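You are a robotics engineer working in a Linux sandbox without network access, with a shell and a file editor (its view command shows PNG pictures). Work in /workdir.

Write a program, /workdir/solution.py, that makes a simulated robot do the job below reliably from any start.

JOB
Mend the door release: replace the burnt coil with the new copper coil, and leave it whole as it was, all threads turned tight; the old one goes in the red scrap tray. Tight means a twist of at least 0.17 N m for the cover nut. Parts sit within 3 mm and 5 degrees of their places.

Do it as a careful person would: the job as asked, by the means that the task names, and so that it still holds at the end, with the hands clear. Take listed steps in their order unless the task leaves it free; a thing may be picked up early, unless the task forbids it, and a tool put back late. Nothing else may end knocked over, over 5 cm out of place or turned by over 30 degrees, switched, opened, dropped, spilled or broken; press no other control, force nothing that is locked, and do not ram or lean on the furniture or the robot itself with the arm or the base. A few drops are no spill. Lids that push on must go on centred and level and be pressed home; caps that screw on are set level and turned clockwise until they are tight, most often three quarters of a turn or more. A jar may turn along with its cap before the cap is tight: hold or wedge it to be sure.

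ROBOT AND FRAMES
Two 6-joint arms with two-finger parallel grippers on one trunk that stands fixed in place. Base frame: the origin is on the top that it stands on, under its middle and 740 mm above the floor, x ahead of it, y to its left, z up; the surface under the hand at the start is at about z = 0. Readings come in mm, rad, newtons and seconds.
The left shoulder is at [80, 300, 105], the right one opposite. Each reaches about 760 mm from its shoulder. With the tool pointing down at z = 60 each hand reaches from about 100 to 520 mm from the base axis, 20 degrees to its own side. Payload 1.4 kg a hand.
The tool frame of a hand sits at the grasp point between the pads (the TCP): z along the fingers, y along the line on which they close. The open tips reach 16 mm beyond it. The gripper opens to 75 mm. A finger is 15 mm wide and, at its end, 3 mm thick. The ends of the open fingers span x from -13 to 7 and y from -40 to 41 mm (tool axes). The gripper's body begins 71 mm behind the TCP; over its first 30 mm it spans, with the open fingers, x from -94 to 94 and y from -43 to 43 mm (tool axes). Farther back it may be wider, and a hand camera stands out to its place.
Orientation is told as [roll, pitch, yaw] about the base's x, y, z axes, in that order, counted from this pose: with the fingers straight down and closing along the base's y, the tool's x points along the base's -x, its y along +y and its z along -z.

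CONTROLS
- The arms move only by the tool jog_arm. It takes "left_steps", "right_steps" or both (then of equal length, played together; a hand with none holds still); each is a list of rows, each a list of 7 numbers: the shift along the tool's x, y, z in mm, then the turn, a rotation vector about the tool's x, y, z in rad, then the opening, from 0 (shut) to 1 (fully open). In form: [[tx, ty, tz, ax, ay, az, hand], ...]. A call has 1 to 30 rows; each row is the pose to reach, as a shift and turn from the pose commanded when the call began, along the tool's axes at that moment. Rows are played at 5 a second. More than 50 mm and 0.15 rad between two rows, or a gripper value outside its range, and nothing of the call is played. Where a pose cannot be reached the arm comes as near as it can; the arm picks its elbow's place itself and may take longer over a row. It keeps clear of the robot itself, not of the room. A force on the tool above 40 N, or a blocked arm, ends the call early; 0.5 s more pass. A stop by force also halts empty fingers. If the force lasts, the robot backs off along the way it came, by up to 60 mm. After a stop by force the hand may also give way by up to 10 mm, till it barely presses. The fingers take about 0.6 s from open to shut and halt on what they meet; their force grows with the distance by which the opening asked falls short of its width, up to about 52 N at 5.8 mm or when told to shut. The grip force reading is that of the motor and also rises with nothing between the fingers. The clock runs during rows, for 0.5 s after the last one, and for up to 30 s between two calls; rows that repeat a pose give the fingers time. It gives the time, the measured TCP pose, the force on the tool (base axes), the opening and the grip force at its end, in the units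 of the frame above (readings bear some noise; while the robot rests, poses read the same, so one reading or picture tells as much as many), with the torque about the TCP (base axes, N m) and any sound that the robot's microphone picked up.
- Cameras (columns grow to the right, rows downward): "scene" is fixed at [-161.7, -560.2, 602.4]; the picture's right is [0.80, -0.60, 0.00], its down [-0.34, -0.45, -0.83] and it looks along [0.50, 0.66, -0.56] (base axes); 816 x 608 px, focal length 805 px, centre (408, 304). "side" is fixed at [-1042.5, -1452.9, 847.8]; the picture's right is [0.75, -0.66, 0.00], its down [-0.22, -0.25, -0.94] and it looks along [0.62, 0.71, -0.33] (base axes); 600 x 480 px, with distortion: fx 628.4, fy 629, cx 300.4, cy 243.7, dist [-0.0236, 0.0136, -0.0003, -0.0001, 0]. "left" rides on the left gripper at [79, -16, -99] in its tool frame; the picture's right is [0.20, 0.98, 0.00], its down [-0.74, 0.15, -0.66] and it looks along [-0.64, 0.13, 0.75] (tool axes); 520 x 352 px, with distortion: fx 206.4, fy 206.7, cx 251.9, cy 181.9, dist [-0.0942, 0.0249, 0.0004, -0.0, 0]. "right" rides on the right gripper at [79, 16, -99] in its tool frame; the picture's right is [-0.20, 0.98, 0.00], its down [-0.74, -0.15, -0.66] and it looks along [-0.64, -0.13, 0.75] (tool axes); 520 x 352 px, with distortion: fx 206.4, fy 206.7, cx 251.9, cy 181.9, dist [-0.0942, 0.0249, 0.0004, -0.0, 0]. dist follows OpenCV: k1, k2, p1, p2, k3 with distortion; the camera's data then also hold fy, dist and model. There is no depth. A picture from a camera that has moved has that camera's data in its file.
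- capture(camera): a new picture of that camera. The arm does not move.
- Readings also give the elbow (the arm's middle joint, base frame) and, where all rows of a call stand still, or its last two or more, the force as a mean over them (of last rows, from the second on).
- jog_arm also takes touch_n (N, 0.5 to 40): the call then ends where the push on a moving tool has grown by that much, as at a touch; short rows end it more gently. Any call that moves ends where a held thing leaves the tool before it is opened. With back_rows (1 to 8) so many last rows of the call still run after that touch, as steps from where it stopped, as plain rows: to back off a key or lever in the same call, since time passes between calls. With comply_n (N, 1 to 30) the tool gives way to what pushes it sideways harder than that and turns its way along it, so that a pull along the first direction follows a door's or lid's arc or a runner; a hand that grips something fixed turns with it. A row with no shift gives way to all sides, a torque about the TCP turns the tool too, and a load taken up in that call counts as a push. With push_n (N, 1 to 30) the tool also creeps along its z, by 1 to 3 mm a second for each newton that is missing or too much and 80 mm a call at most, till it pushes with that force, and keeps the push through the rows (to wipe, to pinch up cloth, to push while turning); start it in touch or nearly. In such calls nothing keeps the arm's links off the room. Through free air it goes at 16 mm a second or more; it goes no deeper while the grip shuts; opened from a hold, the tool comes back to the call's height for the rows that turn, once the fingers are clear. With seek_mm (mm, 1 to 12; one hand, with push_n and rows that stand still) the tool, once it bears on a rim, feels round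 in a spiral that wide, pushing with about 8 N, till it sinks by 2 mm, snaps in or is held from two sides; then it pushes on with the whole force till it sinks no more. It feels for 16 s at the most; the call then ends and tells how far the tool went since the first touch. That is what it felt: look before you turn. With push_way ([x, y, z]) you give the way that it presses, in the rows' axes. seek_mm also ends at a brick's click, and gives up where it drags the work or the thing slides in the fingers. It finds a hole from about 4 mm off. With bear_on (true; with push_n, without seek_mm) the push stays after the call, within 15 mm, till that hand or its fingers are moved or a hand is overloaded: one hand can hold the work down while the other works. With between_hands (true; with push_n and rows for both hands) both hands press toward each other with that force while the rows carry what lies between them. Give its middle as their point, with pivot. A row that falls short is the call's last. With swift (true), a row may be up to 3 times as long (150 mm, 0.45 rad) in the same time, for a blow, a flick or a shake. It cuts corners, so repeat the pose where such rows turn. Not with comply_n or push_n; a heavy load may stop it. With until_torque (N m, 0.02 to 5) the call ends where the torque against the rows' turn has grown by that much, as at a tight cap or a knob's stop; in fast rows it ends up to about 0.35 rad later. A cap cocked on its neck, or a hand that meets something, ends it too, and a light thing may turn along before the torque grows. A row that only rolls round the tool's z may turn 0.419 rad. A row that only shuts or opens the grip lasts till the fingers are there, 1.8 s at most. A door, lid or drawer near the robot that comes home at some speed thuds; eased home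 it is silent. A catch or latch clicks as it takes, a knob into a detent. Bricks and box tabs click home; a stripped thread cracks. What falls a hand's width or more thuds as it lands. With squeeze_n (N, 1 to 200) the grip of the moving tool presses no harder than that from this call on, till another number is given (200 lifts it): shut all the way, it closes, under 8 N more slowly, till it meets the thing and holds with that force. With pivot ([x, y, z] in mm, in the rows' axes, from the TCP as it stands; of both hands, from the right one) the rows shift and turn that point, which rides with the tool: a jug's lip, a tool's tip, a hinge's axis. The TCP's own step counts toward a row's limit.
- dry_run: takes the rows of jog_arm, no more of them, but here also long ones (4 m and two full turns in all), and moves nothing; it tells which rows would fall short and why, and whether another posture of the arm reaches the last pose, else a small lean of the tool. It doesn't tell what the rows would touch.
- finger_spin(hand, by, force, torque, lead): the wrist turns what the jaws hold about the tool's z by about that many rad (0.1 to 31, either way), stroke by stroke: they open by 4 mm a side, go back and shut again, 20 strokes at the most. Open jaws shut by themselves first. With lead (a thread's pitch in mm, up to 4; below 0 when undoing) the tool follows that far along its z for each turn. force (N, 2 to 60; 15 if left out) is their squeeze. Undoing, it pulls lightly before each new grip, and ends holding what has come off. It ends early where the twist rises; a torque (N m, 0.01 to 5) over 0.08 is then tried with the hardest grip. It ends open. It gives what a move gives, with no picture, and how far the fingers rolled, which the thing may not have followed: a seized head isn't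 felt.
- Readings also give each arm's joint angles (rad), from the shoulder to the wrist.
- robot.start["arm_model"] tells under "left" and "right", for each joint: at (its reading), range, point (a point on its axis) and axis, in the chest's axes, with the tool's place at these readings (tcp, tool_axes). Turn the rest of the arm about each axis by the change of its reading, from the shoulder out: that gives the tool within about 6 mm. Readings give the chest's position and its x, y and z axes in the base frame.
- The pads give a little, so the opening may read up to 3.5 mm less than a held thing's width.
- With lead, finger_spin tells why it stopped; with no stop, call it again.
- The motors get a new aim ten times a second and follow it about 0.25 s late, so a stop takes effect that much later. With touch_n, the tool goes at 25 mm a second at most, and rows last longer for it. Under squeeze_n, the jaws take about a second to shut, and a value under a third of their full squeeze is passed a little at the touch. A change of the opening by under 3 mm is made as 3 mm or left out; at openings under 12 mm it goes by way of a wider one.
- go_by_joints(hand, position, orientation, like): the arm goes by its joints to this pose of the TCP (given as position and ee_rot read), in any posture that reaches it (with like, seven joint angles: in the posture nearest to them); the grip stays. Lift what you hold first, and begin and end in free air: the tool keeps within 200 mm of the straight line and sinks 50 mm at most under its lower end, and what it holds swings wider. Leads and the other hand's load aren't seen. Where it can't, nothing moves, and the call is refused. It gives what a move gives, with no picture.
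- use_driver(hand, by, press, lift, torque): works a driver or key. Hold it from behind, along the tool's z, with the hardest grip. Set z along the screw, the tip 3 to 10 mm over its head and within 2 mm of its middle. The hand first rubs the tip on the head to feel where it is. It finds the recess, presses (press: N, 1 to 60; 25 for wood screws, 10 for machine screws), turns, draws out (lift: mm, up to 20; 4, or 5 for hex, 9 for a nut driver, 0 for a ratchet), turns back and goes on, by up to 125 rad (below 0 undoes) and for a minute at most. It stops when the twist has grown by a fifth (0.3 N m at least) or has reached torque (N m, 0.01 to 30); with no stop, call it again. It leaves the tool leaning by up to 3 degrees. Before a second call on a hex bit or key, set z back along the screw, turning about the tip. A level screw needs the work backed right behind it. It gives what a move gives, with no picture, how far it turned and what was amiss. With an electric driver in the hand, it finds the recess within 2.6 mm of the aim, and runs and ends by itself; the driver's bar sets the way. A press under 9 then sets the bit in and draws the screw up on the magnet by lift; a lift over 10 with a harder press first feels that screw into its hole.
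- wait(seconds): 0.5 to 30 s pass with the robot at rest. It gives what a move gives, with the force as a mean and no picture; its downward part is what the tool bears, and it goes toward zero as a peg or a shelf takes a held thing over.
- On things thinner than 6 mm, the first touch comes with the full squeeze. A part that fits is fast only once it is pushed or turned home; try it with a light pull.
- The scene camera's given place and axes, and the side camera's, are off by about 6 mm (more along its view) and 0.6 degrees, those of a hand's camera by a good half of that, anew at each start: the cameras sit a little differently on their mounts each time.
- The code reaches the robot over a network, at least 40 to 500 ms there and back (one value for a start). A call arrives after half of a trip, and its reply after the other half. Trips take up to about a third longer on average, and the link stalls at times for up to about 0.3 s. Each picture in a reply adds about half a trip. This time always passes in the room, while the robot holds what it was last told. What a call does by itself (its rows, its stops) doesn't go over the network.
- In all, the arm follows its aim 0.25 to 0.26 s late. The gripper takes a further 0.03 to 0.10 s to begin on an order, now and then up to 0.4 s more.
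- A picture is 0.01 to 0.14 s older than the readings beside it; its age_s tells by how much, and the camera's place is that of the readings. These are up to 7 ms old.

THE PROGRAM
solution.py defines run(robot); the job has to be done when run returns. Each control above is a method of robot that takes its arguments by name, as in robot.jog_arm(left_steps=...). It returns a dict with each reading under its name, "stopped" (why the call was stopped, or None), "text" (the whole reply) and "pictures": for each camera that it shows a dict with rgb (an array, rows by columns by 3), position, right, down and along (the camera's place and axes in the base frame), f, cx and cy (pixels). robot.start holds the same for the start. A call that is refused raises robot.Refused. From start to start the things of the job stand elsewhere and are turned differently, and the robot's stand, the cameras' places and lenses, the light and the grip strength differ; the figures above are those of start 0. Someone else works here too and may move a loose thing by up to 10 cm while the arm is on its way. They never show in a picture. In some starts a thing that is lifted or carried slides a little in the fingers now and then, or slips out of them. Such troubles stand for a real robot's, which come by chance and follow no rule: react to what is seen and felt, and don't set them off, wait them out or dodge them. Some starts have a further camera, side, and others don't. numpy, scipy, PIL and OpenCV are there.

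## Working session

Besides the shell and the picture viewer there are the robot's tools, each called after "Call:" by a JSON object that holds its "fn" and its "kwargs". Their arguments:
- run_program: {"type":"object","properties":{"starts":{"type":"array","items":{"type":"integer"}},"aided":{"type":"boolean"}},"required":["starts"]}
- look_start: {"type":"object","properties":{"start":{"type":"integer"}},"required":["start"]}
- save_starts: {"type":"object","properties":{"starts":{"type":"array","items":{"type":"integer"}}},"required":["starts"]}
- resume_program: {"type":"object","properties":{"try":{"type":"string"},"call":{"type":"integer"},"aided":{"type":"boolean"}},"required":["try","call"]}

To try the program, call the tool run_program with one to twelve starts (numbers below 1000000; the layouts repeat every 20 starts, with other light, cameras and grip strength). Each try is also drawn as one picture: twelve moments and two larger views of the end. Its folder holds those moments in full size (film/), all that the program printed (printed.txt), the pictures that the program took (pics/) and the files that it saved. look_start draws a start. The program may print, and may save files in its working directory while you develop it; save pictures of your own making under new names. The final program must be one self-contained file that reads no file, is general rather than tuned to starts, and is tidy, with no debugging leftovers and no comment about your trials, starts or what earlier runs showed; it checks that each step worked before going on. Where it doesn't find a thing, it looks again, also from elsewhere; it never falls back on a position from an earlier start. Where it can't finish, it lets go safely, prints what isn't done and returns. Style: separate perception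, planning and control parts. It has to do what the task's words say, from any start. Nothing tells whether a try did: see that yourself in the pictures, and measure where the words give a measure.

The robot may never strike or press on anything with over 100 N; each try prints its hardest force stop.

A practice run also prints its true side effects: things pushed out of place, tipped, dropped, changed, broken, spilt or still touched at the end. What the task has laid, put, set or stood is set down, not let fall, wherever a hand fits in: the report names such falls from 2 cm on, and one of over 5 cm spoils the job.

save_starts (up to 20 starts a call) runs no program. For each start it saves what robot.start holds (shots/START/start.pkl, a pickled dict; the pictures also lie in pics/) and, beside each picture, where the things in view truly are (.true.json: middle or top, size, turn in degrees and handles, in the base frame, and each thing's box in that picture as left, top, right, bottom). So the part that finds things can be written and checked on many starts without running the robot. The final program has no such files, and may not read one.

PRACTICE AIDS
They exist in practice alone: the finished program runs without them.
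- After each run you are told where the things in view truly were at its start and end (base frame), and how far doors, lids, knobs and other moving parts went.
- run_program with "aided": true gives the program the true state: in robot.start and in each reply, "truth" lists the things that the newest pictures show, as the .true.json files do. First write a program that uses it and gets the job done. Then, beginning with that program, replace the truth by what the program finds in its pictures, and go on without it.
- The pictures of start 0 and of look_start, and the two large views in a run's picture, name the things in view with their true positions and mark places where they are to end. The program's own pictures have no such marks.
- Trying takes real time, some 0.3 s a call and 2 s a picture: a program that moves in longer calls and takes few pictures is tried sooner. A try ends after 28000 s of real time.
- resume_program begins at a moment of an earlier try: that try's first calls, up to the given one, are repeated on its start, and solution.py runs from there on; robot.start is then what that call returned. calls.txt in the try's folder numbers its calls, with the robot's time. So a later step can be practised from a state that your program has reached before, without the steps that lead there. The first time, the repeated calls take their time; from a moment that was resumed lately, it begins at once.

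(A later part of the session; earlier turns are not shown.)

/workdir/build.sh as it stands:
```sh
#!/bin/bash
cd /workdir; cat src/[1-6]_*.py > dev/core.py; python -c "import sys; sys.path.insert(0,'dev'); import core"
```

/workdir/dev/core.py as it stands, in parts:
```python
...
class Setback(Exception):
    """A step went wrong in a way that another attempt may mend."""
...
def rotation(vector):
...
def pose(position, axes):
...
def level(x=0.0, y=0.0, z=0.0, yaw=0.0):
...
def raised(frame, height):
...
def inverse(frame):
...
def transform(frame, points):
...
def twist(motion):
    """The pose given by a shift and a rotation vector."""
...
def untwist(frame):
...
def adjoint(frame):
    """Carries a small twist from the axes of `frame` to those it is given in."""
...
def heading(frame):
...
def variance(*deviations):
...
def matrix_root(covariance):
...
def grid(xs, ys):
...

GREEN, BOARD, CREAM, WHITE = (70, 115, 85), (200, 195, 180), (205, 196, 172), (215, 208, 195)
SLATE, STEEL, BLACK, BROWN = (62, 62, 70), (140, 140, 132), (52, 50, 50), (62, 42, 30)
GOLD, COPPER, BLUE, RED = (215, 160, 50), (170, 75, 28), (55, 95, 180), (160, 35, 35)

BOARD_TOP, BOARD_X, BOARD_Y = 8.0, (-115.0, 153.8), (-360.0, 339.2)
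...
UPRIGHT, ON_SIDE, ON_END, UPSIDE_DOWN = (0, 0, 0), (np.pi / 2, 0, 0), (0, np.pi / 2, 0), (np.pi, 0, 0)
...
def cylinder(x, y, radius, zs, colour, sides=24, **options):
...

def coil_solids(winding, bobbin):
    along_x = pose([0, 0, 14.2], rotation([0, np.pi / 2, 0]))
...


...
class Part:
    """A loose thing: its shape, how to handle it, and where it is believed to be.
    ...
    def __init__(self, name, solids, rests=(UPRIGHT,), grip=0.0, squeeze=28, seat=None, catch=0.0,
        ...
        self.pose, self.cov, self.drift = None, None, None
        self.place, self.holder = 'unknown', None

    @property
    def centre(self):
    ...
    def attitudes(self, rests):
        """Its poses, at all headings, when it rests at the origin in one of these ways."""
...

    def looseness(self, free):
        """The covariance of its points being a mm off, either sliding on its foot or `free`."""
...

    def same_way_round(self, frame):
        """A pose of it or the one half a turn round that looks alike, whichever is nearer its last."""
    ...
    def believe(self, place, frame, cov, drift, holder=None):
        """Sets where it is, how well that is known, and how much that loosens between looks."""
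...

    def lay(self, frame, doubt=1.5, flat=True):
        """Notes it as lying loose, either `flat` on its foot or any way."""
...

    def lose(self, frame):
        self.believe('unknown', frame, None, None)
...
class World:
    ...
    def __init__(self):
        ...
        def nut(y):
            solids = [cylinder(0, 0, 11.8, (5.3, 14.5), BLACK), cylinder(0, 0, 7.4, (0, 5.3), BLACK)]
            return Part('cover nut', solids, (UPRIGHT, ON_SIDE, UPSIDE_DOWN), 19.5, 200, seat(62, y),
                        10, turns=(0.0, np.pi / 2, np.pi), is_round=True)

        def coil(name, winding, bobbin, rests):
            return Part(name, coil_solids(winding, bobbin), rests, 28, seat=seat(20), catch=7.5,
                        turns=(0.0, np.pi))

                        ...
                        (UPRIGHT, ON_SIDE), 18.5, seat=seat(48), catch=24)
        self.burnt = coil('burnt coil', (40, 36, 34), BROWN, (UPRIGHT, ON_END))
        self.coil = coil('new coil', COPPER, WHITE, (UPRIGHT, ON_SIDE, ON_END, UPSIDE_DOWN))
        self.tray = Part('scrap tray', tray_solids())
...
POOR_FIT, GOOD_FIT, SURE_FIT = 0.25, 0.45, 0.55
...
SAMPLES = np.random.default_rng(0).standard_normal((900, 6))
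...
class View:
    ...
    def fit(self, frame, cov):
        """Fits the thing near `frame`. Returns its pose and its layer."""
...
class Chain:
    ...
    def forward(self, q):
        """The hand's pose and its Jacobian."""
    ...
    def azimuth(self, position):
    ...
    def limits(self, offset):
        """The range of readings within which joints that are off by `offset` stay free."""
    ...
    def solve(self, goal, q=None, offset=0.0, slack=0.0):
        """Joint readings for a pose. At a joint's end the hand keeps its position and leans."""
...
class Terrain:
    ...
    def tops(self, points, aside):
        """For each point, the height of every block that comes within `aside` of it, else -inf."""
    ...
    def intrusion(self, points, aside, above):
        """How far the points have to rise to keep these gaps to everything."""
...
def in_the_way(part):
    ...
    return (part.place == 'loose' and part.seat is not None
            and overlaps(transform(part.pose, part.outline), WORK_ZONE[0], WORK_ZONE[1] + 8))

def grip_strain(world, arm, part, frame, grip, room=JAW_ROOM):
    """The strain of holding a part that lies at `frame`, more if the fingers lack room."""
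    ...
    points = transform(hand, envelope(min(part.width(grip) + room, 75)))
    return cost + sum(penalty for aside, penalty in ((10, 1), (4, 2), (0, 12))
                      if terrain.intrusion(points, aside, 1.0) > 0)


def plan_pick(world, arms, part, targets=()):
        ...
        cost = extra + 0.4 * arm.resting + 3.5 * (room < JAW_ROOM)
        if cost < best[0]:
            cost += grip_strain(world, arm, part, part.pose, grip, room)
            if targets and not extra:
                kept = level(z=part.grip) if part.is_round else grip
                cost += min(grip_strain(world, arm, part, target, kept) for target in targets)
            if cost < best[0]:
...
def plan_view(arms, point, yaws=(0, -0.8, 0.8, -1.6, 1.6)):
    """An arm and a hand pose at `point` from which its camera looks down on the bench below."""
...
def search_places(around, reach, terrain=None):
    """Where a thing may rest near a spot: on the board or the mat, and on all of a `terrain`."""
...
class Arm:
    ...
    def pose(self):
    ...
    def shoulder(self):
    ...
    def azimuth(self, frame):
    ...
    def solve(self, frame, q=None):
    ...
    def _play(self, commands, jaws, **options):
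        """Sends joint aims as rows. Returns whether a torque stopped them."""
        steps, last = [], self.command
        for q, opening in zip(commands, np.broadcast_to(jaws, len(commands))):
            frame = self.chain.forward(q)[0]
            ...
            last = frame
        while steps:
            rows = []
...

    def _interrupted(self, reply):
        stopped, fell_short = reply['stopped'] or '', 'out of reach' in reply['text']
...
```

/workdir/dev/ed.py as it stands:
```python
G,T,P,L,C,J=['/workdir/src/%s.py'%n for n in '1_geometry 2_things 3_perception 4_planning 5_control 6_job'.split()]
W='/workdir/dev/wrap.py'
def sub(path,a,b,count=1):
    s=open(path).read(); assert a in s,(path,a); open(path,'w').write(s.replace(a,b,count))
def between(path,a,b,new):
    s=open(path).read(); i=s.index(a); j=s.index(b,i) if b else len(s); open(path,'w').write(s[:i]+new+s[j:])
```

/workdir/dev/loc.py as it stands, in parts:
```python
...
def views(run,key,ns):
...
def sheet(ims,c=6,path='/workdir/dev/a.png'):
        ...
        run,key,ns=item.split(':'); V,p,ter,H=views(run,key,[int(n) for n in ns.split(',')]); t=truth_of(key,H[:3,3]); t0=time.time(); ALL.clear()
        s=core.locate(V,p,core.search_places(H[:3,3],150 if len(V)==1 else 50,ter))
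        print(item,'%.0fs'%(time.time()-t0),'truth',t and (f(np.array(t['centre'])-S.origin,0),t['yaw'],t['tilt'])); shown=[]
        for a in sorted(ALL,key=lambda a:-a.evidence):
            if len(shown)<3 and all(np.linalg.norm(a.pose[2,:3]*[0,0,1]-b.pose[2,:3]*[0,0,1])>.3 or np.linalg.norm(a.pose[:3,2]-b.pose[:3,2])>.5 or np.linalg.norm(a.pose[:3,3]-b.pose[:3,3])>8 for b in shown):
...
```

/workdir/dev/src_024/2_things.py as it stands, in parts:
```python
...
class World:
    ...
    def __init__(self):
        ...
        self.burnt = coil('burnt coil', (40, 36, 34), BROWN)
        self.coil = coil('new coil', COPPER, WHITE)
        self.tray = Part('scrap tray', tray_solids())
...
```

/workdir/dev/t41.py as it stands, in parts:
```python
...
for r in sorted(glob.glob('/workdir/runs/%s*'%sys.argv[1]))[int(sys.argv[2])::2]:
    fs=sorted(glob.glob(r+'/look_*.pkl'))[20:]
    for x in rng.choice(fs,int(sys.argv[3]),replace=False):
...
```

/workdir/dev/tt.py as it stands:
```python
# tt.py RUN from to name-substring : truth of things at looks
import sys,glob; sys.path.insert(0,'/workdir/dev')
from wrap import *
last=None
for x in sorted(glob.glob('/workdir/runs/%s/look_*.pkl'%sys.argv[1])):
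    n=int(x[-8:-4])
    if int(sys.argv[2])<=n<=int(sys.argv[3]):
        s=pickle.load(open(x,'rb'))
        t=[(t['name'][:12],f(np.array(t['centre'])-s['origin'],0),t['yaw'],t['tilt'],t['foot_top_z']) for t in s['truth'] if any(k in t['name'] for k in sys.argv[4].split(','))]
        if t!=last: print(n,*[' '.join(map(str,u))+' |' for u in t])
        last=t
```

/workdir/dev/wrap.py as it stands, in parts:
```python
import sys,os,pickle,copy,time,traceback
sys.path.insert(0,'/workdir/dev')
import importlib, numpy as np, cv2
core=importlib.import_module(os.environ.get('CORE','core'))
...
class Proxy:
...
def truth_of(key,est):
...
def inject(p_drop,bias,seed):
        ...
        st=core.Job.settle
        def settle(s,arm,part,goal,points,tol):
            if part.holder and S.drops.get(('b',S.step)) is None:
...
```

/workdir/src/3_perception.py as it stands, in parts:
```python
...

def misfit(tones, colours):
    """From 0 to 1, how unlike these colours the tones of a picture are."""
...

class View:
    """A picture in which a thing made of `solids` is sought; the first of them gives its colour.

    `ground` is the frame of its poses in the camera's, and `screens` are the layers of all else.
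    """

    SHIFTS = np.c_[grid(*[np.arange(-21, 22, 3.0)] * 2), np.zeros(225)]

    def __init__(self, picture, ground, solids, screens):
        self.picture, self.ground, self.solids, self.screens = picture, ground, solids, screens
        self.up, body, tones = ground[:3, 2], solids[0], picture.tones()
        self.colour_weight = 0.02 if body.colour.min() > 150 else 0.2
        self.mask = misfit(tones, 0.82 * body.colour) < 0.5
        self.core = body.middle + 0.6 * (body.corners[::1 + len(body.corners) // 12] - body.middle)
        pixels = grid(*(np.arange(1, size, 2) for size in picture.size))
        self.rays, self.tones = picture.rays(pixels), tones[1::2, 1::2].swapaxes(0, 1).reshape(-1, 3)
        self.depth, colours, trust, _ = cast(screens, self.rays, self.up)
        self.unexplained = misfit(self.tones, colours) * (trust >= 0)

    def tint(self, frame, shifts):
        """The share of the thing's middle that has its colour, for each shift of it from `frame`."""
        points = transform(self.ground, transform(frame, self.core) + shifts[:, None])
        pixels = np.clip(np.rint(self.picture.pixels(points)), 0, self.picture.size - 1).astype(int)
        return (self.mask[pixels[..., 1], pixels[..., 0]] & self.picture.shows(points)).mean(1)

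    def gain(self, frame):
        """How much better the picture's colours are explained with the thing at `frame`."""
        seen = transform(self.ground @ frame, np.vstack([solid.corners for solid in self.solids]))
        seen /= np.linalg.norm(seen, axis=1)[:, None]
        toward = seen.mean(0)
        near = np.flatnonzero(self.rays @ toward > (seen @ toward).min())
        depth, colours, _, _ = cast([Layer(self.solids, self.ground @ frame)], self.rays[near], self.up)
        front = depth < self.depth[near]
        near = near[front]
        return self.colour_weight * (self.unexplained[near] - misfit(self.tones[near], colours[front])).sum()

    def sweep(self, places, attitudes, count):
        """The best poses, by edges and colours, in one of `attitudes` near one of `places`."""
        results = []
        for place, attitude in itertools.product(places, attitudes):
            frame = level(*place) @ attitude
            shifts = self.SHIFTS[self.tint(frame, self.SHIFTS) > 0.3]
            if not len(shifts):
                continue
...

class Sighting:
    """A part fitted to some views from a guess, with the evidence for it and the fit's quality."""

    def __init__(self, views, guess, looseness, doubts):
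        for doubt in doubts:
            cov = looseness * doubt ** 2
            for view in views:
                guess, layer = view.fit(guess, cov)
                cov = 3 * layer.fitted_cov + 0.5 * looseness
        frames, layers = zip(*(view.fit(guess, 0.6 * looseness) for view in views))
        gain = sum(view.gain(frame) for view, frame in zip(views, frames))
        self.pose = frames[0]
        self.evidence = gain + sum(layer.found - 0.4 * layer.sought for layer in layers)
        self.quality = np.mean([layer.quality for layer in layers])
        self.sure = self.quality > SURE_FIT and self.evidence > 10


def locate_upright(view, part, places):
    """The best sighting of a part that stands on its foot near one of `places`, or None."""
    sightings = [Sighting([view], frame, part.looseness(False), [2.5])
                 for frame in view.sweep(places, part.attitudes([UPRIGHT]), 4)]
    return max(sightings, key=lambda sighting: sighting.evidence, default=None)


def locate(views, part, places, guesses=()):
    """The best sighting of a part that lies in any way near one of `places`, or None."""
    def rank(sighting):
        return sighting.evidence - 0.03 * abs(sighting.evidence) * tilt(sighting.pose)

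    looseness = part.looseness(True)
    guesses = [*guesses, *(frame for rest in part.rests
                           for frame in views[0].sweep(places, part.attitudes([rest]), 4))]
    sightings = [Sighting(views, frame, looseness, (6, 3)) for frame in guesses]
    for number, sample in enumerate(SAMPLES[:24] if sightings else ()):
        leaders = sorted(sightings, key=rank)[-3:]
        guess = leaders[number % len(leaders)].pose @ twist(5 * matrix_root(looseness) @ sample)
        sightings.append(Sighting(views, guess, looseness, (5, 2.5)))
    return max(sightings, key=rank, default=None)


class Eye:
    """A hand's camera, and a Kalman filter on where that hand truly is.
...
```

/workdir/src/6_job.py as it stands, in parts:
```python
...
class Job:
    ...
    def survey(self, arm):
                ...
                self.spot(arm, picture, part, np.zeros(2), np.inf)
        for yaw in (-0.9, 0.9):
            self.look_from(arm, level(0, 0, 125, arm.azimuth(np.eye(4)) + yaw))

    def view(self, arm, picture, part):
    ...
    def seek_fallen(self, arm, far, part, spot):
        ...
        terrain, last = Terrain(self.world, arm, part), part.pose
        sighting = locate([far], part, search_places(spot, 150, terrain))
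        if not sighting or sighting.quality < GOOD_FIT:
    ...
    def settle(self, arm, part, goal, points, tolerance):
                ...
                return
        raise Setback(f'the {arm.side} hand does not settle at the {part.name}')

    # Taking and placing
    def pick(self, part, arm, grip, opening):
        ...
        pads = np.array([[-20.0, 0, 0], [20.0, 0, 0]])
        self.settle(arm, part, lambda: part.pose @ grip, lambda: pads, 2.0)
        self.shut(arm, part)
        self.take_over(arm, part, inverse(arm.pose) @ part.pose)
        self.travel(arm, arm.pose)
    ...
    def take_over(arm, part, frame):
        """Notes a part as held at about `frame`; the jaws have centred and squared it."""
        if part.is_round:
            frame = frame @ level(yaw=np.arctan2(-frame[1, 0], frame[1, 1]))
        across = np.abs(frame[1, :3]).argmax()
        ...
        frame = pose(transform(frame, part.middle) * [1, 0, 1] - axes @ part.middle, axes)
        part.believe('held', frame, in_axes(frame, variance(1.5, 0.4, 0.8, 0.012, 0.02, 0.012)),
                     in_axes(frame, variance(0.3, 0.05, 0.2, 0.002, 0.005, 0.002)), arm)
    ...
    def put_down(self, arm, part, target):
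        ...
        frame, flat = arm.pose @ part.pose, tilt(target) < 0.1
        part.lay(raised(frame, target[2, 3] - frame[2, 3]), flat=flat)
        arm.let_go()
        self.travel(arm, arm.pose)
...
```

```bash
cd /workdir; export OMP_NUM_THREADS=1; PYTHONPATH=dev python3 - <<'E'
from ed import *
# ---- things
between(T,"    def looseness(self, free):","    def same_way_round",'''    def looseness(self, frame, flat):
        """The covariance of its points being a mm off `frame`: any way, or only sliding if `flat`."""
        spans, free = np.abs(frame[:3, :3]) @ self.extent, float(not flat)
        turns = np.array([free, free, 1]) / (np.sqrt(spans @ spans - spans ** 2) / 2)
        into = adjoint(pose(self.middle, frame[:3, :3].T))
        return into @ variance(1, 1, free, *turns) @ into.T

    def squared(self, frame, way):
        """A pose of it, turned about its middle till its nearest face is square to `way`."""
        if self.is_round:
            frame = frame @ level(yaw=np.arctan2(-way @ frame[:3, 0], way @ frame[:3, 1]))
        face = max([*frame[:3, :3].T, *-frame[:3, :3].T], key=lambda normal: normal @ way)
        axis = np.cross(face, way)
        axes = rotation(axis / np.sinc(np.arccos(min(face @ way, 1)) / np.pi)) @ frame[:3, :3]
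        return pose(transform(frame, self.middle) - axes @ self.middle, axes)

    def resting(self, frame, floor):
        """The pose nearest to `frame` in which it lies flat at the height `floor`."""
        frame = self.squared(frame, np.array([0.0, 0, 1]))
        return raised(frame, floor - transform(frame, self.outline)[:, 2].min())

''')
between(T,"    def lay(self, frame, doubt=1.5, flat=True):","    def lose(",'''    def lay(self, frame, flat=True, doubt=1.5):
        """Notes it as lying loose, either `flat` on a face or propped up."""
        looseness = self.looseness(frame, flat)
        self.believe('loose', frame, looseness * doubt ** 2, looseness * 0.1)

''')
sub(T,"BROWN, (UPRIGHT, ON_END))","BROWN)")
sub(T,"COPPER, WHITE, (UPRIGHT, ON_SIDE, ON_END, UPSIDE_DOWN))","COPPER, WHITE)")
sub(T,'''        def coil(name, winding, bobbin, rests):
            return Part(name, coil_solids(winding, bobbin), rests, 28, seat=seat(20), catch=7.5,
                        turns=(0.0, np.pi))''','''        def coil(name, winding, bobbin):
            return Part(name, coil_solids(winding, bobbin), (UPRIGHT, ON_SIDE, ON_END, UPSIDE_DOWN), 28,
                        seat=seat(20), catch=7.5, turns=(0.0, np.pi))''')
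# ---- perception
between(P,"class View:","    def gain(self, frame):",'''class View:
    """A picture in which a thing made of `solids` is sought; the first of them is its core.

    `ground` is the frame of its poses in the camera's, and `screens` are the layers of all else.
    """

    SHIFTS = np.c_[grid(*[np.arange(-21, 22, 3.0)] * 2), np.zeros(225)]

    def __init__(self, picture, ground, solids, screens):
        self.picture, self.ground, self.solids, self.screens = picture, ground, solids, screens
        self.up, self.tones, body = ground[:3, 2], picture.tones(), solids[0]
        self.core = body.middle + 0.6 * (body.corners[::1 + len(body.corners) // 12] - body.middle)
        self.pixels = grid(*(np.arange(1, size, 2) for size in picture.size))
        self.rays = picture.rays(self.pixels)
        self.depth, colours, trust, _ = cast(screens, self.rays, self.up)
        self.unexplained = self.misfit(self.pixels, colours) * (trust >= 0)

    def misfit(self, pixels, colours):
        """From 0 to 1, how unlike these colours the picture is at these pixels."""
        index = np.clip(np.rint(pixels), 0, self.picture.size - 1).astype(int)
        wanted = np.log((colours + 8) / np.add(BOARD, 8))
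        error = self.tones[index[..., 1], index[..., 0]] - wanted
        hue, vividness = (np.linalg.norm(logs - logs.mean(-1, keepdims=True), axis=-1)
                          for logs in (error, wanted))
        excess = np.maximum(np.abs(error.mean(-1)) / 0.7, hue / (0.22 + 0.35 * vividness))
        return np.clip((excess - 0.6) / 0.8, 0, 1)

    def likely_shifts(self, frame):
        """The shifts of the thing from `frame` at which the picture has the colours of its core."""
        points = transform(self.ground, transform(frame, self.core) + self.SHIFTS[:, None])
        shown = self.picture.shows(points)
        if not shown.any():
            return self.SHIFTS[:0]
        rays = points[len(points) // 2]
        rays = rays / np.linalg.norm(rays, axis=1)[:, None]
        colours = cast([Layer(self.solids, self.ground @ frame)], rays, self.up)[1]
        alike = shown & (self.misfit(self.picture.pixels(points), colours) < 0.5)
        return self.SHIFTS[alike.mean(1) > 0.4]

''')
between(P,"def misfit(tones, colours):","class View:","")
between(P,"    def gain(self, frame):","    def sweep(",'''    def gain(self, frame):
        """How much better the picture's colours are explained with the thing at `frame`.

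        Its pale faces count little, as a shadow on the board looks the same.
        """
        seen = transform(self.ground @ frame, np.vstack([solid.corners for solid in self.solids]))
        seen /= np.linalg.norm(seen, axis=1)[:, None]
        toward = seen.mean(0)
        near = np.flatnonzero(self.rays @ toward > (seen @ toward).min())
        depth, colours, _, _ = cast([Layer(self.solids, self.ground @ frame)], self.rays[near], self.up)
        front = depth < self.depth[near]
        near, colours = near[front], colours[front]
        gains = self.unexplained[near] - self.misfit(self.pixels[near], colours)
        return gains @ np.where(colours.min(1) > 80, 0.02, 0.2)

''')
sub(P,"            shifts = self.SHIFTS[self.tint(frame, self.SHIFTS) > 0.3]\n","            shifts = self.likely_shifts(frame)\n")
between(P,"class Sighting:","class Eye:",'''class Sighting:
    """A part fitted to some views from a guess, lying `flat` or propped up, and how well it fits."""

    def __init__(self, views, part, guess, flat, doubts=(5, 2.5)):
        looseness = part.looseness(guess, flat)
        for doubt in doubts:
            cov = looseness * doubt ** 2
            for view in views:
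                guess, layer = view.fit(guess, cov)
                cov = 3 * layer.fitted_cov + 0.5 * looseness
        frames, layers = zip(*(view.fit(guess, 0.6 * looseness) for view in views))
        gain = sum(view.gain(frame) for view, frame in zip(views, frames))
        self.pose, self.flat = frames[0], flat
        self.evidence = gain + sum(layer.found - 0.4 * layer.sought for layer in layers)
        self.quality = np.mean([layer.quality for layer in layers])
        self.rank = self.evidence - 0.1 * abs(self.evidence) * (not flat)
        self.sure = self.quality > SURE_FIT and self.evidence > 10


def best_of(sightings):
    return max(sightings, key=lambda sighting: sighting.rank, default=None)


def locate_upright(view, part, places):
    """The best sighting of a part that stands on its foot near one of `places`, or None."""
    return best_of(Sighting([view], part, frame, True, [2.5])
                   for frame in view.sweep(places, part.attitudes([UPRIGHT]), 4))


def locate(views, part, places, terrain, guesses=()):
    """The best sighting of a part that has fallen near one of `places`, or None.

    It lies flat on one of its faces, unless the `terrain` has something there to prop it up.
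    """
    def propped(frame):
        return terrain.tops(transform(frame, part.outline), 3).max() > BOARD_TOP

    def flat(frame):
        floor = max(0, terrain.tops(transform(frame, [part.middle]), 0).max())
        return Sighting(views, part, part.resting(frame, floor), True)

    guesses = [*guesses, *(frame for rest in part.rests
                           for frame in views[0].sweep(places, part.attitudes([rest]), 4))]
    sightings = [flat(frame) for frame in guesses]
    sightings += [Sighting(views, part, frame, False) for frame in guesses if propped(frame)]
    for number, sample in enumerate(SAMPLES[:24] if sightings else ()):
        leaders = sorted(sightings, key=lambda sighting: -sighting.rank)[:3]
        frame = leaders[number % len(leaders)].pose
        if propped(frame):
            hop = twist(5 * matrix_root(part.looseness(frame, False)) @ sample)
            sightings.append(Sighting(views, part, frame @ hop, False))
    if sightings:
        sightings.append(flat(best_of(sightings).pose))
    return best_of(sighting for sighting in sightings if sighting.flat or propped(sighting.pose))


''')
# ---- job
between(J,"        sighting = locate([far], part","    def settle(",'''        sighting = locate([far], part, search_places(spot, 150, terrain), terrain)
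        if not sighting or sighting.quality < GOOD_FIT:
            return
        part.lay(sighting.pose, sighting.flat, doubt=4)
        centre, yaw = part.centre, heading(arm.pose)
        try:
            arm, closer = plan_view(self.arms, centre + [0, 0, 50], (yaw - 1, yaw + 1))
            near = self.view(arm, self.look_from(arm, closer), part)
        finally:
            part.lose(last)
        sighting = locate([near, far], part, search_places(centre, 40, terrain), terrain,
                          [sighting.pose])
        if sighting.sure:
            part.lay(part.same_way_round(sighting.pose), sighting.flat)

''')
between(J,"        if part.is_round:\n            frame = frame @ level(yaw=np.arctan2(-frame[1, 0]","        part.believe('held'",'''        frame = part.squared(frame, np.array([0.0, 1, 0]))
        frame = level(y=-transform(frame, part.middle)[1]) @ frame
''')
sub(J,"        part.lay(raised(frame, target[2, 3] - frame[2, 3]), flat=flat)\n","        part.lay(part.resting(frame, target[2, 3]) if flat else frame, flat)\n")
E
./build.sh; cat > dev/t44.py <<'E'
# colours of solids vs the model, from truth poses (upright or upside down)
import sys,glob; sys.path.insert(0,'/workdir/dev')
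from wrap import *
C=core; R={}
rng=np.random.default_rng(0)
for r in sorted(glob.glob('/workdir/runs/02[45]*')):
    fs=sorted(glob.glob(r+'/look_*.pkl'))
    for x in rng.choice(fs,14,replace=False):
        e,pic,q,op,w=replay(x); L=e.observe(pic,q,op,w)
        if L is None: continue
        tones=pic.tones(); px=C.grid(np.arange(1,520,2),np.arange(1,352,2)); rays=pic.rays(px); lay=list(L.values())+[e._gripper(op)]
        up=L['bench'].pose[:3,2]; dep,col,tr,lab=C.cast(lay,rays,up); shade=0.68+0.32*np.clip(lab@up,-.5,1); base=np.rint(col/shade[:,None])
        act=(np.exp(tones[px[:,1].astype(int),px[:,0].astype(int)])*np.add(C.BOARD,8)-8)
        for k in np.unique(base[tr>=0],axis=0):
            m=(base==k).all(1)&(tr>=0); m=cv2.erode(m.reshape(260,176).astype(np.uint8),np.ones((3,3))).ravel()>0
            for nm,mm in (('top',m&(shade>.95)),('side',m&(shade<.75))):
                if mm.sum()>15: R.setdefault((tuple(k),nm),[]).append(np.median(act[mm]/shade[mm,None],0))
for k in sorted(R): v=np.array(R[k]); print(f(k[0],0),k[1],len(v),f(np.median(v,0),0),'logsd %.2f'%np.std(np.log(v.mean(1)+8)))
E
python3 dev/t44.py
```

```text
(25 25 30) top 21 (26 28 29) logsd 0.88
(40 36 34) side 15 (38 25 22) logsd 0.50
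(40 36 34) top 30 (48 44 41) logsd 0.42
(52 50 50) side 210 (57 55 50) logsd 0.14
(52 50 50) top 235 (53 51 50) logsd 0.29
(55 95 180) side 47 (82 116 185) logsd 0.22
(55 95 180) top 66 (64 100 168) logsd 0.18
(62 42 30) side 38 (72 49 39) logsd 0.42
(62 42 30) top 25 (68 56 45) logsd 0.29
(62 62 70) side 50 (69 70 70) logsd 0.12
(62 62 70) top 205 (72 73 74) logsd 0.11
(70 115 85) top 250 (100 132 108) logsd 0.10
(140 140 132) side 131 (129 128 113) logsd 0.22
(140 140 132) top 190 (144 143 133) logsd 0.14
(160 35 35) side 55 (168 53 49) logsd 0.15
(160 35 35) top 47 (169 59 58) logsd 0.11
(170 75 28) side 14 (147 72 27) logsd 0.16
(170 75 28) top 34 (194 105 47) logsd 0.22
(200 195 180) top 252 (198 193 178) logsd 0.04
(205 196 172) side 195 (202 192 167) logsd 0.20
(205 196 172) top 225 (197 189 171) logsd 0.16
(215 208 195) side 46 (206 197 174) logsd 0.21
(215 208 195) top 31 (187 181 163) logsd 0.15
```

```bash
cd /workdir; export OMP_NUM_THREADS=1; PYTHONPATH=dev python3 - <<'E'
from ed import *
sub(T,"(70, 115, 85), (200","(98, 130, 106), (200")
sub(T,"SLATE, STEEL, BLACK, BROWN = (62, 62, 70), (140, 140, 132), (52, 50, 50), (62, 42, 30)","SLATE, STEEL, BLACK, BROWN = (68, 69, 72), (140, 140, 132), (52, 50, 50), (90, 66, 50)")
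sub(T,"(170, 75, 28), (55, 95, 180), (160, 35, 35)","(178, 88, 36), (64, 102, 176), (166, 52, 50)")
sub(T,"(40, 36, 34), BROWN","(46, 42, 40), BROWN")
sub(T,"""            solids = [cylinder(0, 0, 11.8, (5.3, 14.5), BLACK), cylinder(0, 0, 7.4, (0, 5.3), BLACK)]
            return Part('cover nut', solids, (UPRIGHT, ON_SIDE, UPSIDE_DOWN), 19.5, 200, seat(62, y),
                        10, turns""","""            return Part('cover nut', nut_solids(), (UPRIGHT, ON_SIDE, UPSIDE_DOWN), 19.5, 200,
                        seat(62, y), 10, turns""")
sub(T,"def coil_solids(",'''def nut_solids():
    """A cover nut's head, the crown on it, the collar under it and the bore in that."""
    return [cylinder(0, 0, 11.8, (5.3, 14.5), BLACK), cylinder(0, 0, 8, (14.5, 16), BLACK, trust=0),
            cylinder(0, 0, 7.4, (0, 5.3), BLACK), cylinder(0, 0, 3, (-0.02, 1), (8, 8, 8), sides=16)]


def coil_solids(''')
E
./build.sh; cat > dev/t45.py <<'E'
import sys; sys.path.insert(0,'/workdir/dev')
from loc import *
C=core; ims=[]
for item in sys.argv[1:]:
    run,key,n=item.split(':'); V,p,ter,H=views(run,key,[int(n)]); v=V[0]; t=truth_of(key,p.centre if p.pose is not None else H[:3,3]); c=np.array(t['centre'])-S.origin; out=item+' tilt %d'%t['tilt']; ss=[]
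    for rest in p.rests:
        s=C.best_of(C.Sighting(V,p,C.level(c[0],c[1],8)@A,True) for A in p.attitudes([rest])); out+=' | ev%.0f q%.2f e%s'%(s.evidence,s.quality,f((C.transform(s.pose,p.middle)-c)[:2])); ss.append(s)
    print(out); s=ss[-1 if t['tilt']>90 else 0]
    l=C.Layer(p.solids,v.ground@s.pose); l.edges=C.Edges(v.picture,l,[l]+v.screens,v.up); x,y=np.clip(v.picture.pixels(C.transform(l.pose,p.middle)).astype(int)-30,0,v.picture.size-60); ims.append(draw(v.picture,[l],6,(x,y,x+60,y+60),2.2))
sheet(ims,5)
E
python3 dev/t45.py 025_start52:nutA:{313,324,326,328,343,345} 025_start40:nutB:183 025_start44:nutA:{95,351} 025_start53:nutA:427 025_start52:nutA:{303,305} 025_start52:nutB:{303,305} 025_start53:nutB:210
```

```text
025_start52:nutA:313 tilt 180 | ev39 q0.85 e(-1.1 -0.9) | ev29 q0.74 e(0.1 -1.6) | ev47 q0.86 e(0.2 0.5)
025_start52:nutA:324 tilt 0 | ev0 q0.00 e(0.0 0.0) | ev0 q0.00 e(0.0 0.0) | ev0 q0.00 e(0.0 0.0)
025_start52:nutA:326 tilt 180 | ev50 q0.84 e(-1.2 1.6) | ev38 q0.70 e(-2.2 0.5) | ev61 q0.89 e(-0.1 0.3)
025_start52:nutA:328 tilt 180 | ev54 q0.82 e(-1.9 1.9) | ev46 q0.52 e(-4.7 2.8) | ev68 q0.84 e(0.2 1.1)
025_start52:nutA:343 tilt 180 | ev54 q0.81 e(-1.6 1.0) | ev45 q0.71 e(-2.4 0.3) | ev66 q0.83 e(-0.3 -0.7)
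025_start52:nutA:345 tilt 180 | ev62 q0.82 e(-1.5 0.8) | ev56 q0.55 e(-3.7 2.9) | ev76 q0.84 e(0.2 -1.2)
025_start40:nutB:183 tilt 180 | ev30 q0.80 e(-1.2 0.7) | ev23 q0.72 e(-2.2 -0.0) | ev35 q0.79 e(-0.4 -0.7)
025_start44:nutA:95 tilt 180 | ev38 q0.86 e(-1.7 0.4) | ev26 q0.71 e(-0.6 0.8) | ev45 q0.90 e(-0.4 0.3)
025_start44:nutA:351 tilt 180 | ev47 q0.88 e(-1.9 -0.4) | ev34 q0.65 e(-1.1 -0.3) | ev55 q0.89 e(-0.2 -0.7)
025_start53:nutA:427 tilt 180 | ev46 q0.87 e(-1.3 0.9) | ev28 q0.59 e(0.7 -0.3) | ev49 q0.87 e(-0.5 0.6)
025_start52:nutA:303 tilt 0 | ev51 q0.89 e(-0.5 0.3) | ev35 q0.63 e(0.5 1.3) | ev42 q0.62 e(-0.9 2.1)
025_start52:nutA:305 tilt 0 | ev71 q0.85 e(-0.5 0.1) | ev69 q0.67 e(0.2 -3.1) | ev50 q0.42 e(-0.6 3.3)
025_start52:nutB:303 tilt 0 | ev67 q0.81 e(-0.0 0.5) | ev48 q0.65 e(-1.7 2.1) | ev55 q0.58 e(-0.4 0.8)
025_start52:nutB:305 tilt 0 | ev129 q0.75 e(-0.1 0.3) | ev100 q0.59 e(-0.7 2.2) | ev94 q0.25 e(-0.9 0.6)
025_start53:nutB:210 tilt 0 | ev59 q0.87 e(-1.0 1.0) | ev51 q0.70 e(-1.5 1.4) | ev49 q0.59 e(-3.0 2.8)
```

View /workdir/dev/a.png

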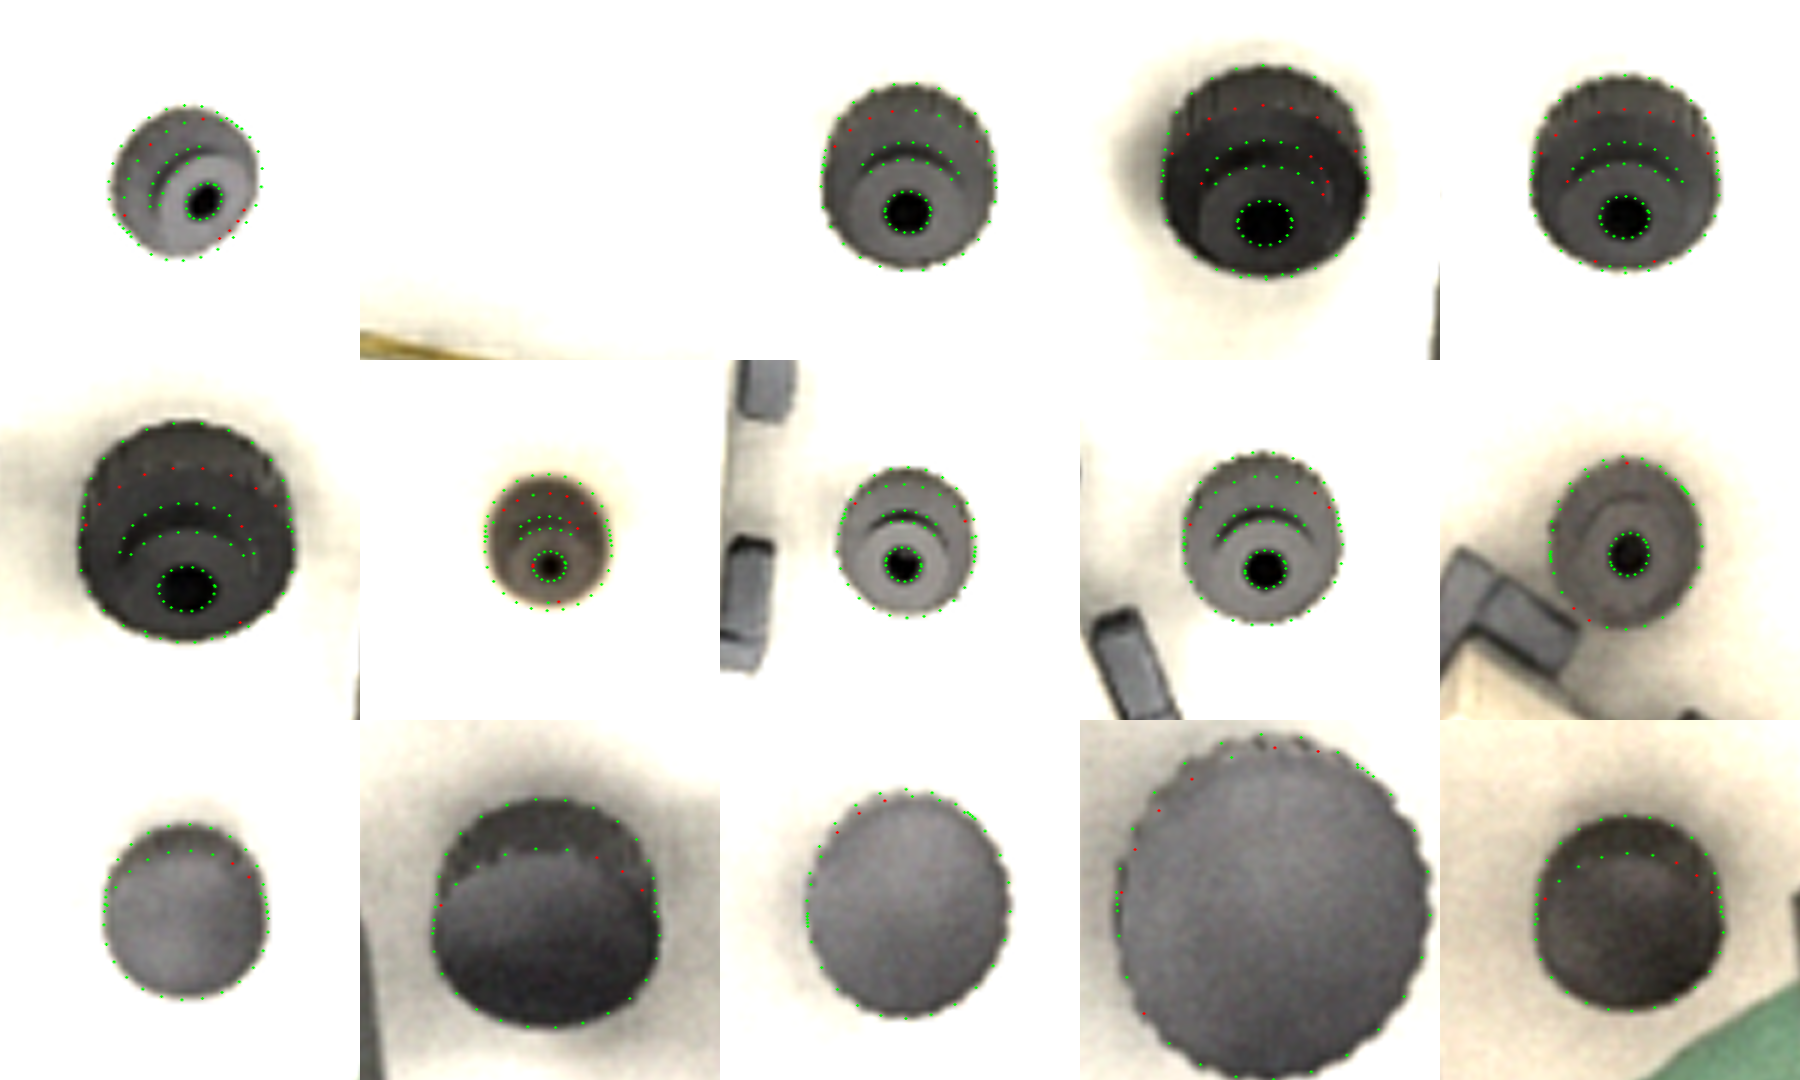

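```bash
cd /workdir; export OMP_NUM_THREADS=1; PYTHONPATH=dev python3 - <<'E'
from ed import *
sub(T,"cylinder(0, 0, 7.4, (0, 5.3), BLACK), cylinder(0, 0, 3, (-0.02, 1), (8, 8, 8), sides=16)]","cylinder(0, 0, 7.4, (0, 5.3), BLACK),\n            cylinder(0, 0, 3, (-0.02, 1), (8, 8, 8), sides=16, trust=2)]")
sub(T,"        self.place, self.holder = 'unknown', None\n\n    @property","        self.place, self.holder, self.failed_grips = 'unknown', None, []\n\n    @property")
sub(L,"WORK_ZONE[1] + 8))","WORK_ZONE[1] + 15))")
sub(L,"""    return cost + sum(penalty for aside, penalty in ((10, 1), (4, 2), (0, 12))
                      if terrain.intrusion(points, aside, 1.0) > 0)
""","""    intrusions = np.array([terrain.intrusion(points, aside, 1.0) for aside in (10, 4, 0, -3)])
    return cost + np.clip(intrusions / 3, 0, 1) @ [1, 2, 12, 20]
""")
sub(L,"""        if cost < best[0]:
            cost += grip_strain(world, arm, part, part.pose, grip, room)
""","""        if cost < best[0]:
            cost += grip_strain(world, arm, part, part.pose, grip, room)
            cost += 3 * sum(arm is other and np.allclose(hand[:3, :3], (part.pose @ grip)[:3, :3], atol=0.3)
                            for other, hand in part.failed_grips)
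""")
between(C,"        steps, last = [], self.command\n","        while steps:",'''        steps, last = [], self.chain.solve(self.command, self.q, slack=self.SLACK)
        for q, opening in zip(commands, np.broadcast_to(jaws, len(commands))):
            steps += [(frame, opening) for frame in self._rows(last, q)]
            last = q
''')
sub(C,"    def _interrupted(self, reply):",'''    def _rows(self, start, end):
        """Hand poses that lead the joints evenly from `start` to `end`, each within a row's limits."""
        for count in itertools.count(1):
            frames = [self.chain.forward(q)[0] for q in np.linspace(start, end, count + 1)]
            motions = [untwist(inverse(a) @ b) for a, b in zip(frames, frames[1:])]
            if (np.linalg.norm(np.reshape(motions, (-1, 2, 3)), axis=2) < (45, 0.147)).all():
                return frames[1:]

    def _interrupted(self, reply):''')
sub(J,"""        for yaw in (-0.9, 0.9):
            self.look_from(arm, level(0, 0, 125, arm.azimuth(np.eye(4)) + yaw))
""","""        nearer = arm.shoulder[:2] * max(0, 1 - 380 / np.linalg.norm(arm.shoulder[:2]))
        for yaw in (-0.9, 0.9):
            self.look_from(arm, level(*nearer, 125, arm.azimuth(np.eye(4)) + yaw))
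""")
sub(J,"""                return
        raise Setback(f'the {arm.side} hand does not settle""","""                return
            if attempt and miss[:, 2].mean() > 8:
                break
        raise Setback(f'the {arm.side} hand does not settle""")
sub(J,"""        self.settle(arm, part, lambda: part.pose @ grip, lambda: pads, 2.0)
        self.shut(arm, part)
""","""        part.failed_grips.append((arm, part.pose @ grip))
        self.settle(arm, part, lambda: part.pose @ grip, lambda: pads, 2.0)
        self.shut(arm, part)
        part.failed_grips.clear()
""")
E
./build.sh; sed -i 's/core.search_places(H\[:3,3\],150 if len(V)==1 else 50,ter))/core.search_places(H[:3,3],150 if len(V)==1 else 50,ter),ter)/; s/key=lambda a:-a.evidence/key=lambda a:-a.rank/; s/.   ev%.0f q%.2f.%(a.evidence,a.quality)/"   ev%.0f q%.2f %s"%(a.evidence,a.quality,"flat" if a.flat else "free")/' dev/loc.py
(python3 dev/loc.py 025_start46:burnt:237 025_start46:burnt:245,243 025_start53:burnt:251 025_start52:nutA:326,324 025_start53:nutA:427 025_start44:nutA:95 > /tmp/a0; cp dev/a.png /tmp/1.png) & sleep 1; grep -n "look\b" runs/025_start53/trace.txt | awk -F'[][]' '$2>245 && $2<325{printf "%s ",$2}';  python3 dev/tt.py 025_start53 240 330 burnt,copper; wait; cat /tmp/a0
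```

```text
251 253 256 259 261 263 265 268 270 273 276 278 282 284 287 289 291 294 296 299 302 304 306 309 314 316 318 320 323 241 copper coil (117 78 22) 99.0 0 [8.0, 36.0] | burnt coil (-1 -1 34) -90.0 0 [20.0, 48.0] |
243 copper coil (117 78 22) 99.0 0 [8.0, 36.0] | burnt coil (6 -1 38) -90.0 58 [19.0, 56.0] |
245 copper coil (117 78 22) 99.0 0 [8.0, 36.0] | burnt coil (4 0 37) -90.0 63 [19.0, 55.0] |
251 copper coil (117 78 22) 99.0 0 [8.0, 36.0] | burnt coil (3 2 41) -91.0 90 [28.0, 54.0] |
256 copper coil (117 78 22) 99.0 0 [8.0, 36.0] | burnt coil (23 10 40) -94.0 129 [20.0, 59.0] |
259 copper coil (117 78 22) 99.0 0 [8.0, 36.0] | burnt coil (23 10 39) -90.0 128 [20.0, 58.0] |
268 copper coil (117 78 22) 99.0 0 [8.0, 36.0] | burnt coil (25 11 92) -90.0 128 [74.0, 111.0] |
270 copper coil (117 78 22) 99.0 0 [8.0, 36.0] | burnt coil (18 109 43) -90.0 93 [30.0, 57.0] |
273 copper coil (117 78 22) 99.0 0 [8.0, 36.0] | burnt coil (20 110 22) -89.0 92 [8.0, 36.0] |
276 copper coil (117 78 22) 99.0 0 [8.0, 36.0] | burnt coil (20 110 21) -89.0 90 [8.0, 34.0] |
294 copper coil (117 78 22) 99.0 0 [8.0, 36.0] | burnt coil (18 110 34) -90.0 90 [21.0, 47.0] |
296 copper coil (117 78 22) 99.0 0 [8.0, 36.0] | burnt coil (21 -274 35) -180.0 90 [22.0, 49.0] |
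299 copper coil (117 78 22) 99.0 0 [8.0, 36.0] | burnt coil (23 -274 25) 179.0 90 [12.0, 39.0] |
302 copper coil (117 78 22) 99.0 0 [8.0, 36.0] | burnt coil (23 -274 25) 179.0 90 [12.0, 38.0] |
309 copper coil (115 77 32) 99.0 1 [18.0, 47.0] | burnt coil (23 -274 25) 179.0 90 [12.0, 38.0] |
314 copper coil (55 32 22) -172.0 0 [8.0, 36.0] | burnt coil (23 -274 25) 179.0 90 [12.0, 38.0] |
323 copper coil (57 34 47) -173.0 0 [33.0, 61.0] | burnt coil (23 -274 25) 179.0 90 [12.0, 38.0] |
325 copper coil (36 101 33) -173.0 0 [19.0, 47.0] | burnt coil (23 -274 25) 179.0 90 [12.0, 38.0] |
328 copper coil (37 102 22) -173.0 0 [8.0, 36.0] | burnt coil (23 -274 25) 179.0 90 [12.0, 38.0] |
025_start46:burnt:237 23s truth ('(-50 -12 22)', -80.0, 180)
   ev58 q0.41 flat (-50.3 -6.9 26.1) up (-1.00 0.00 0.00) z (0.2 -1.0 0.0) #8
   ev57 q0.42 free (-45.1 -2.5 31.4) up (-0.08 0.09 -0.99) z (0.1 0.1 -1.0) #25
   ev49 q0.38 flat (-45.9 -6.8 21.6) up (-0.00 0.00 -1.00) z (0.0 -0.0 -1.0) #12
025_start46:burnt:245,243 10s truth ('(-50 -12 22)', -80.0, 180)
   ev176 q0.70 flat (-50.7 -12.6 21.6) up (0.00 0.00 -1.00) z (0.0 0.0 -1.0) #47
   ev137 q0.49 flat (-51.9 -7.2 26.1) up (-1.00 -0.00 0.00) z (0.2 -1.0 0.0) #9
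   ev139 q0.49 free (-47.5 -9.2 30.6) up (-0.06 0.34 -0.94) z (0.4 0.0 -0.9) #42
025_start53:burnt:251 25s truth ('(3 2 41)', -91.0, 90)
   ev97 q0.86 free (3.0 2.6 42.0) up (0.01 1.00 -0.01) z (1.0 -0.0 -0.0) #42
   ev78 q0.72 flat (6.7 2.5 33.0) up (0.00 1.00 0.00) z (1.0 -0.0 0.0) #4
   ev75 q0.78 free (2.0 3.0 43.0) up (0.03 0.87 0.50) z (0.9 -0.0 0.5) #39
025_start52:nutA:326,324 1s truth ('(-25 197 16)', -155.0, 180)
   ev110 q0.89 flat (-25.1 197.3 16.0) up (0.00 0.00 -1.00) z (0.0 -0.0 -1.0) #12
   ev85 q0.85 flat (-26.2 198.5 16.0) up (0.00 0.00 1.00) z (0.0 0.0 1.0) #2
   ev59 q0.61 flat (-26.0 197.8 19.9) up (0.00 1.00 0.00) z (-0.6 0.8 0.0) #4
025_start53:nutA:427 5s truth ('(-13 78 16)', -68.0, 180)
   ev53 q0.89 flat (-13.5 78.6 16.0) up (0.00 0.00 -1.00) z (-0.0 -0.0 -1.0) #9
   ev55 q0.92 free (-14.7 79.1 24.7) up (0.02 0.05 -1.00) z (0.0 -0.0 -1.0) #36
   ev46 q0.87 flat (-14.3 78.9 16.0) up (0.00 0.00 1.00) z (0.0 0.0 1.0) #0
025_start44:nutA:95 3s truth ('(5 86 16)', -62.0, 180)
   ev48 q0.91 flat (4.6 86.3 16.0) up (-0.00 0.00 -1.00) z (0.0 -0.0 -1.0) #9
   ev40 q0.92 flat (3.2 86.4 16.0) up (0.00 0.00 1.00) z (0.0 0.0 1.0) #0
   ev26 q0.72 flat (4.0 84.7 19.9) up (-0.00 1.00 0.00) z (-0.6 0.8 0.0) #6
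```

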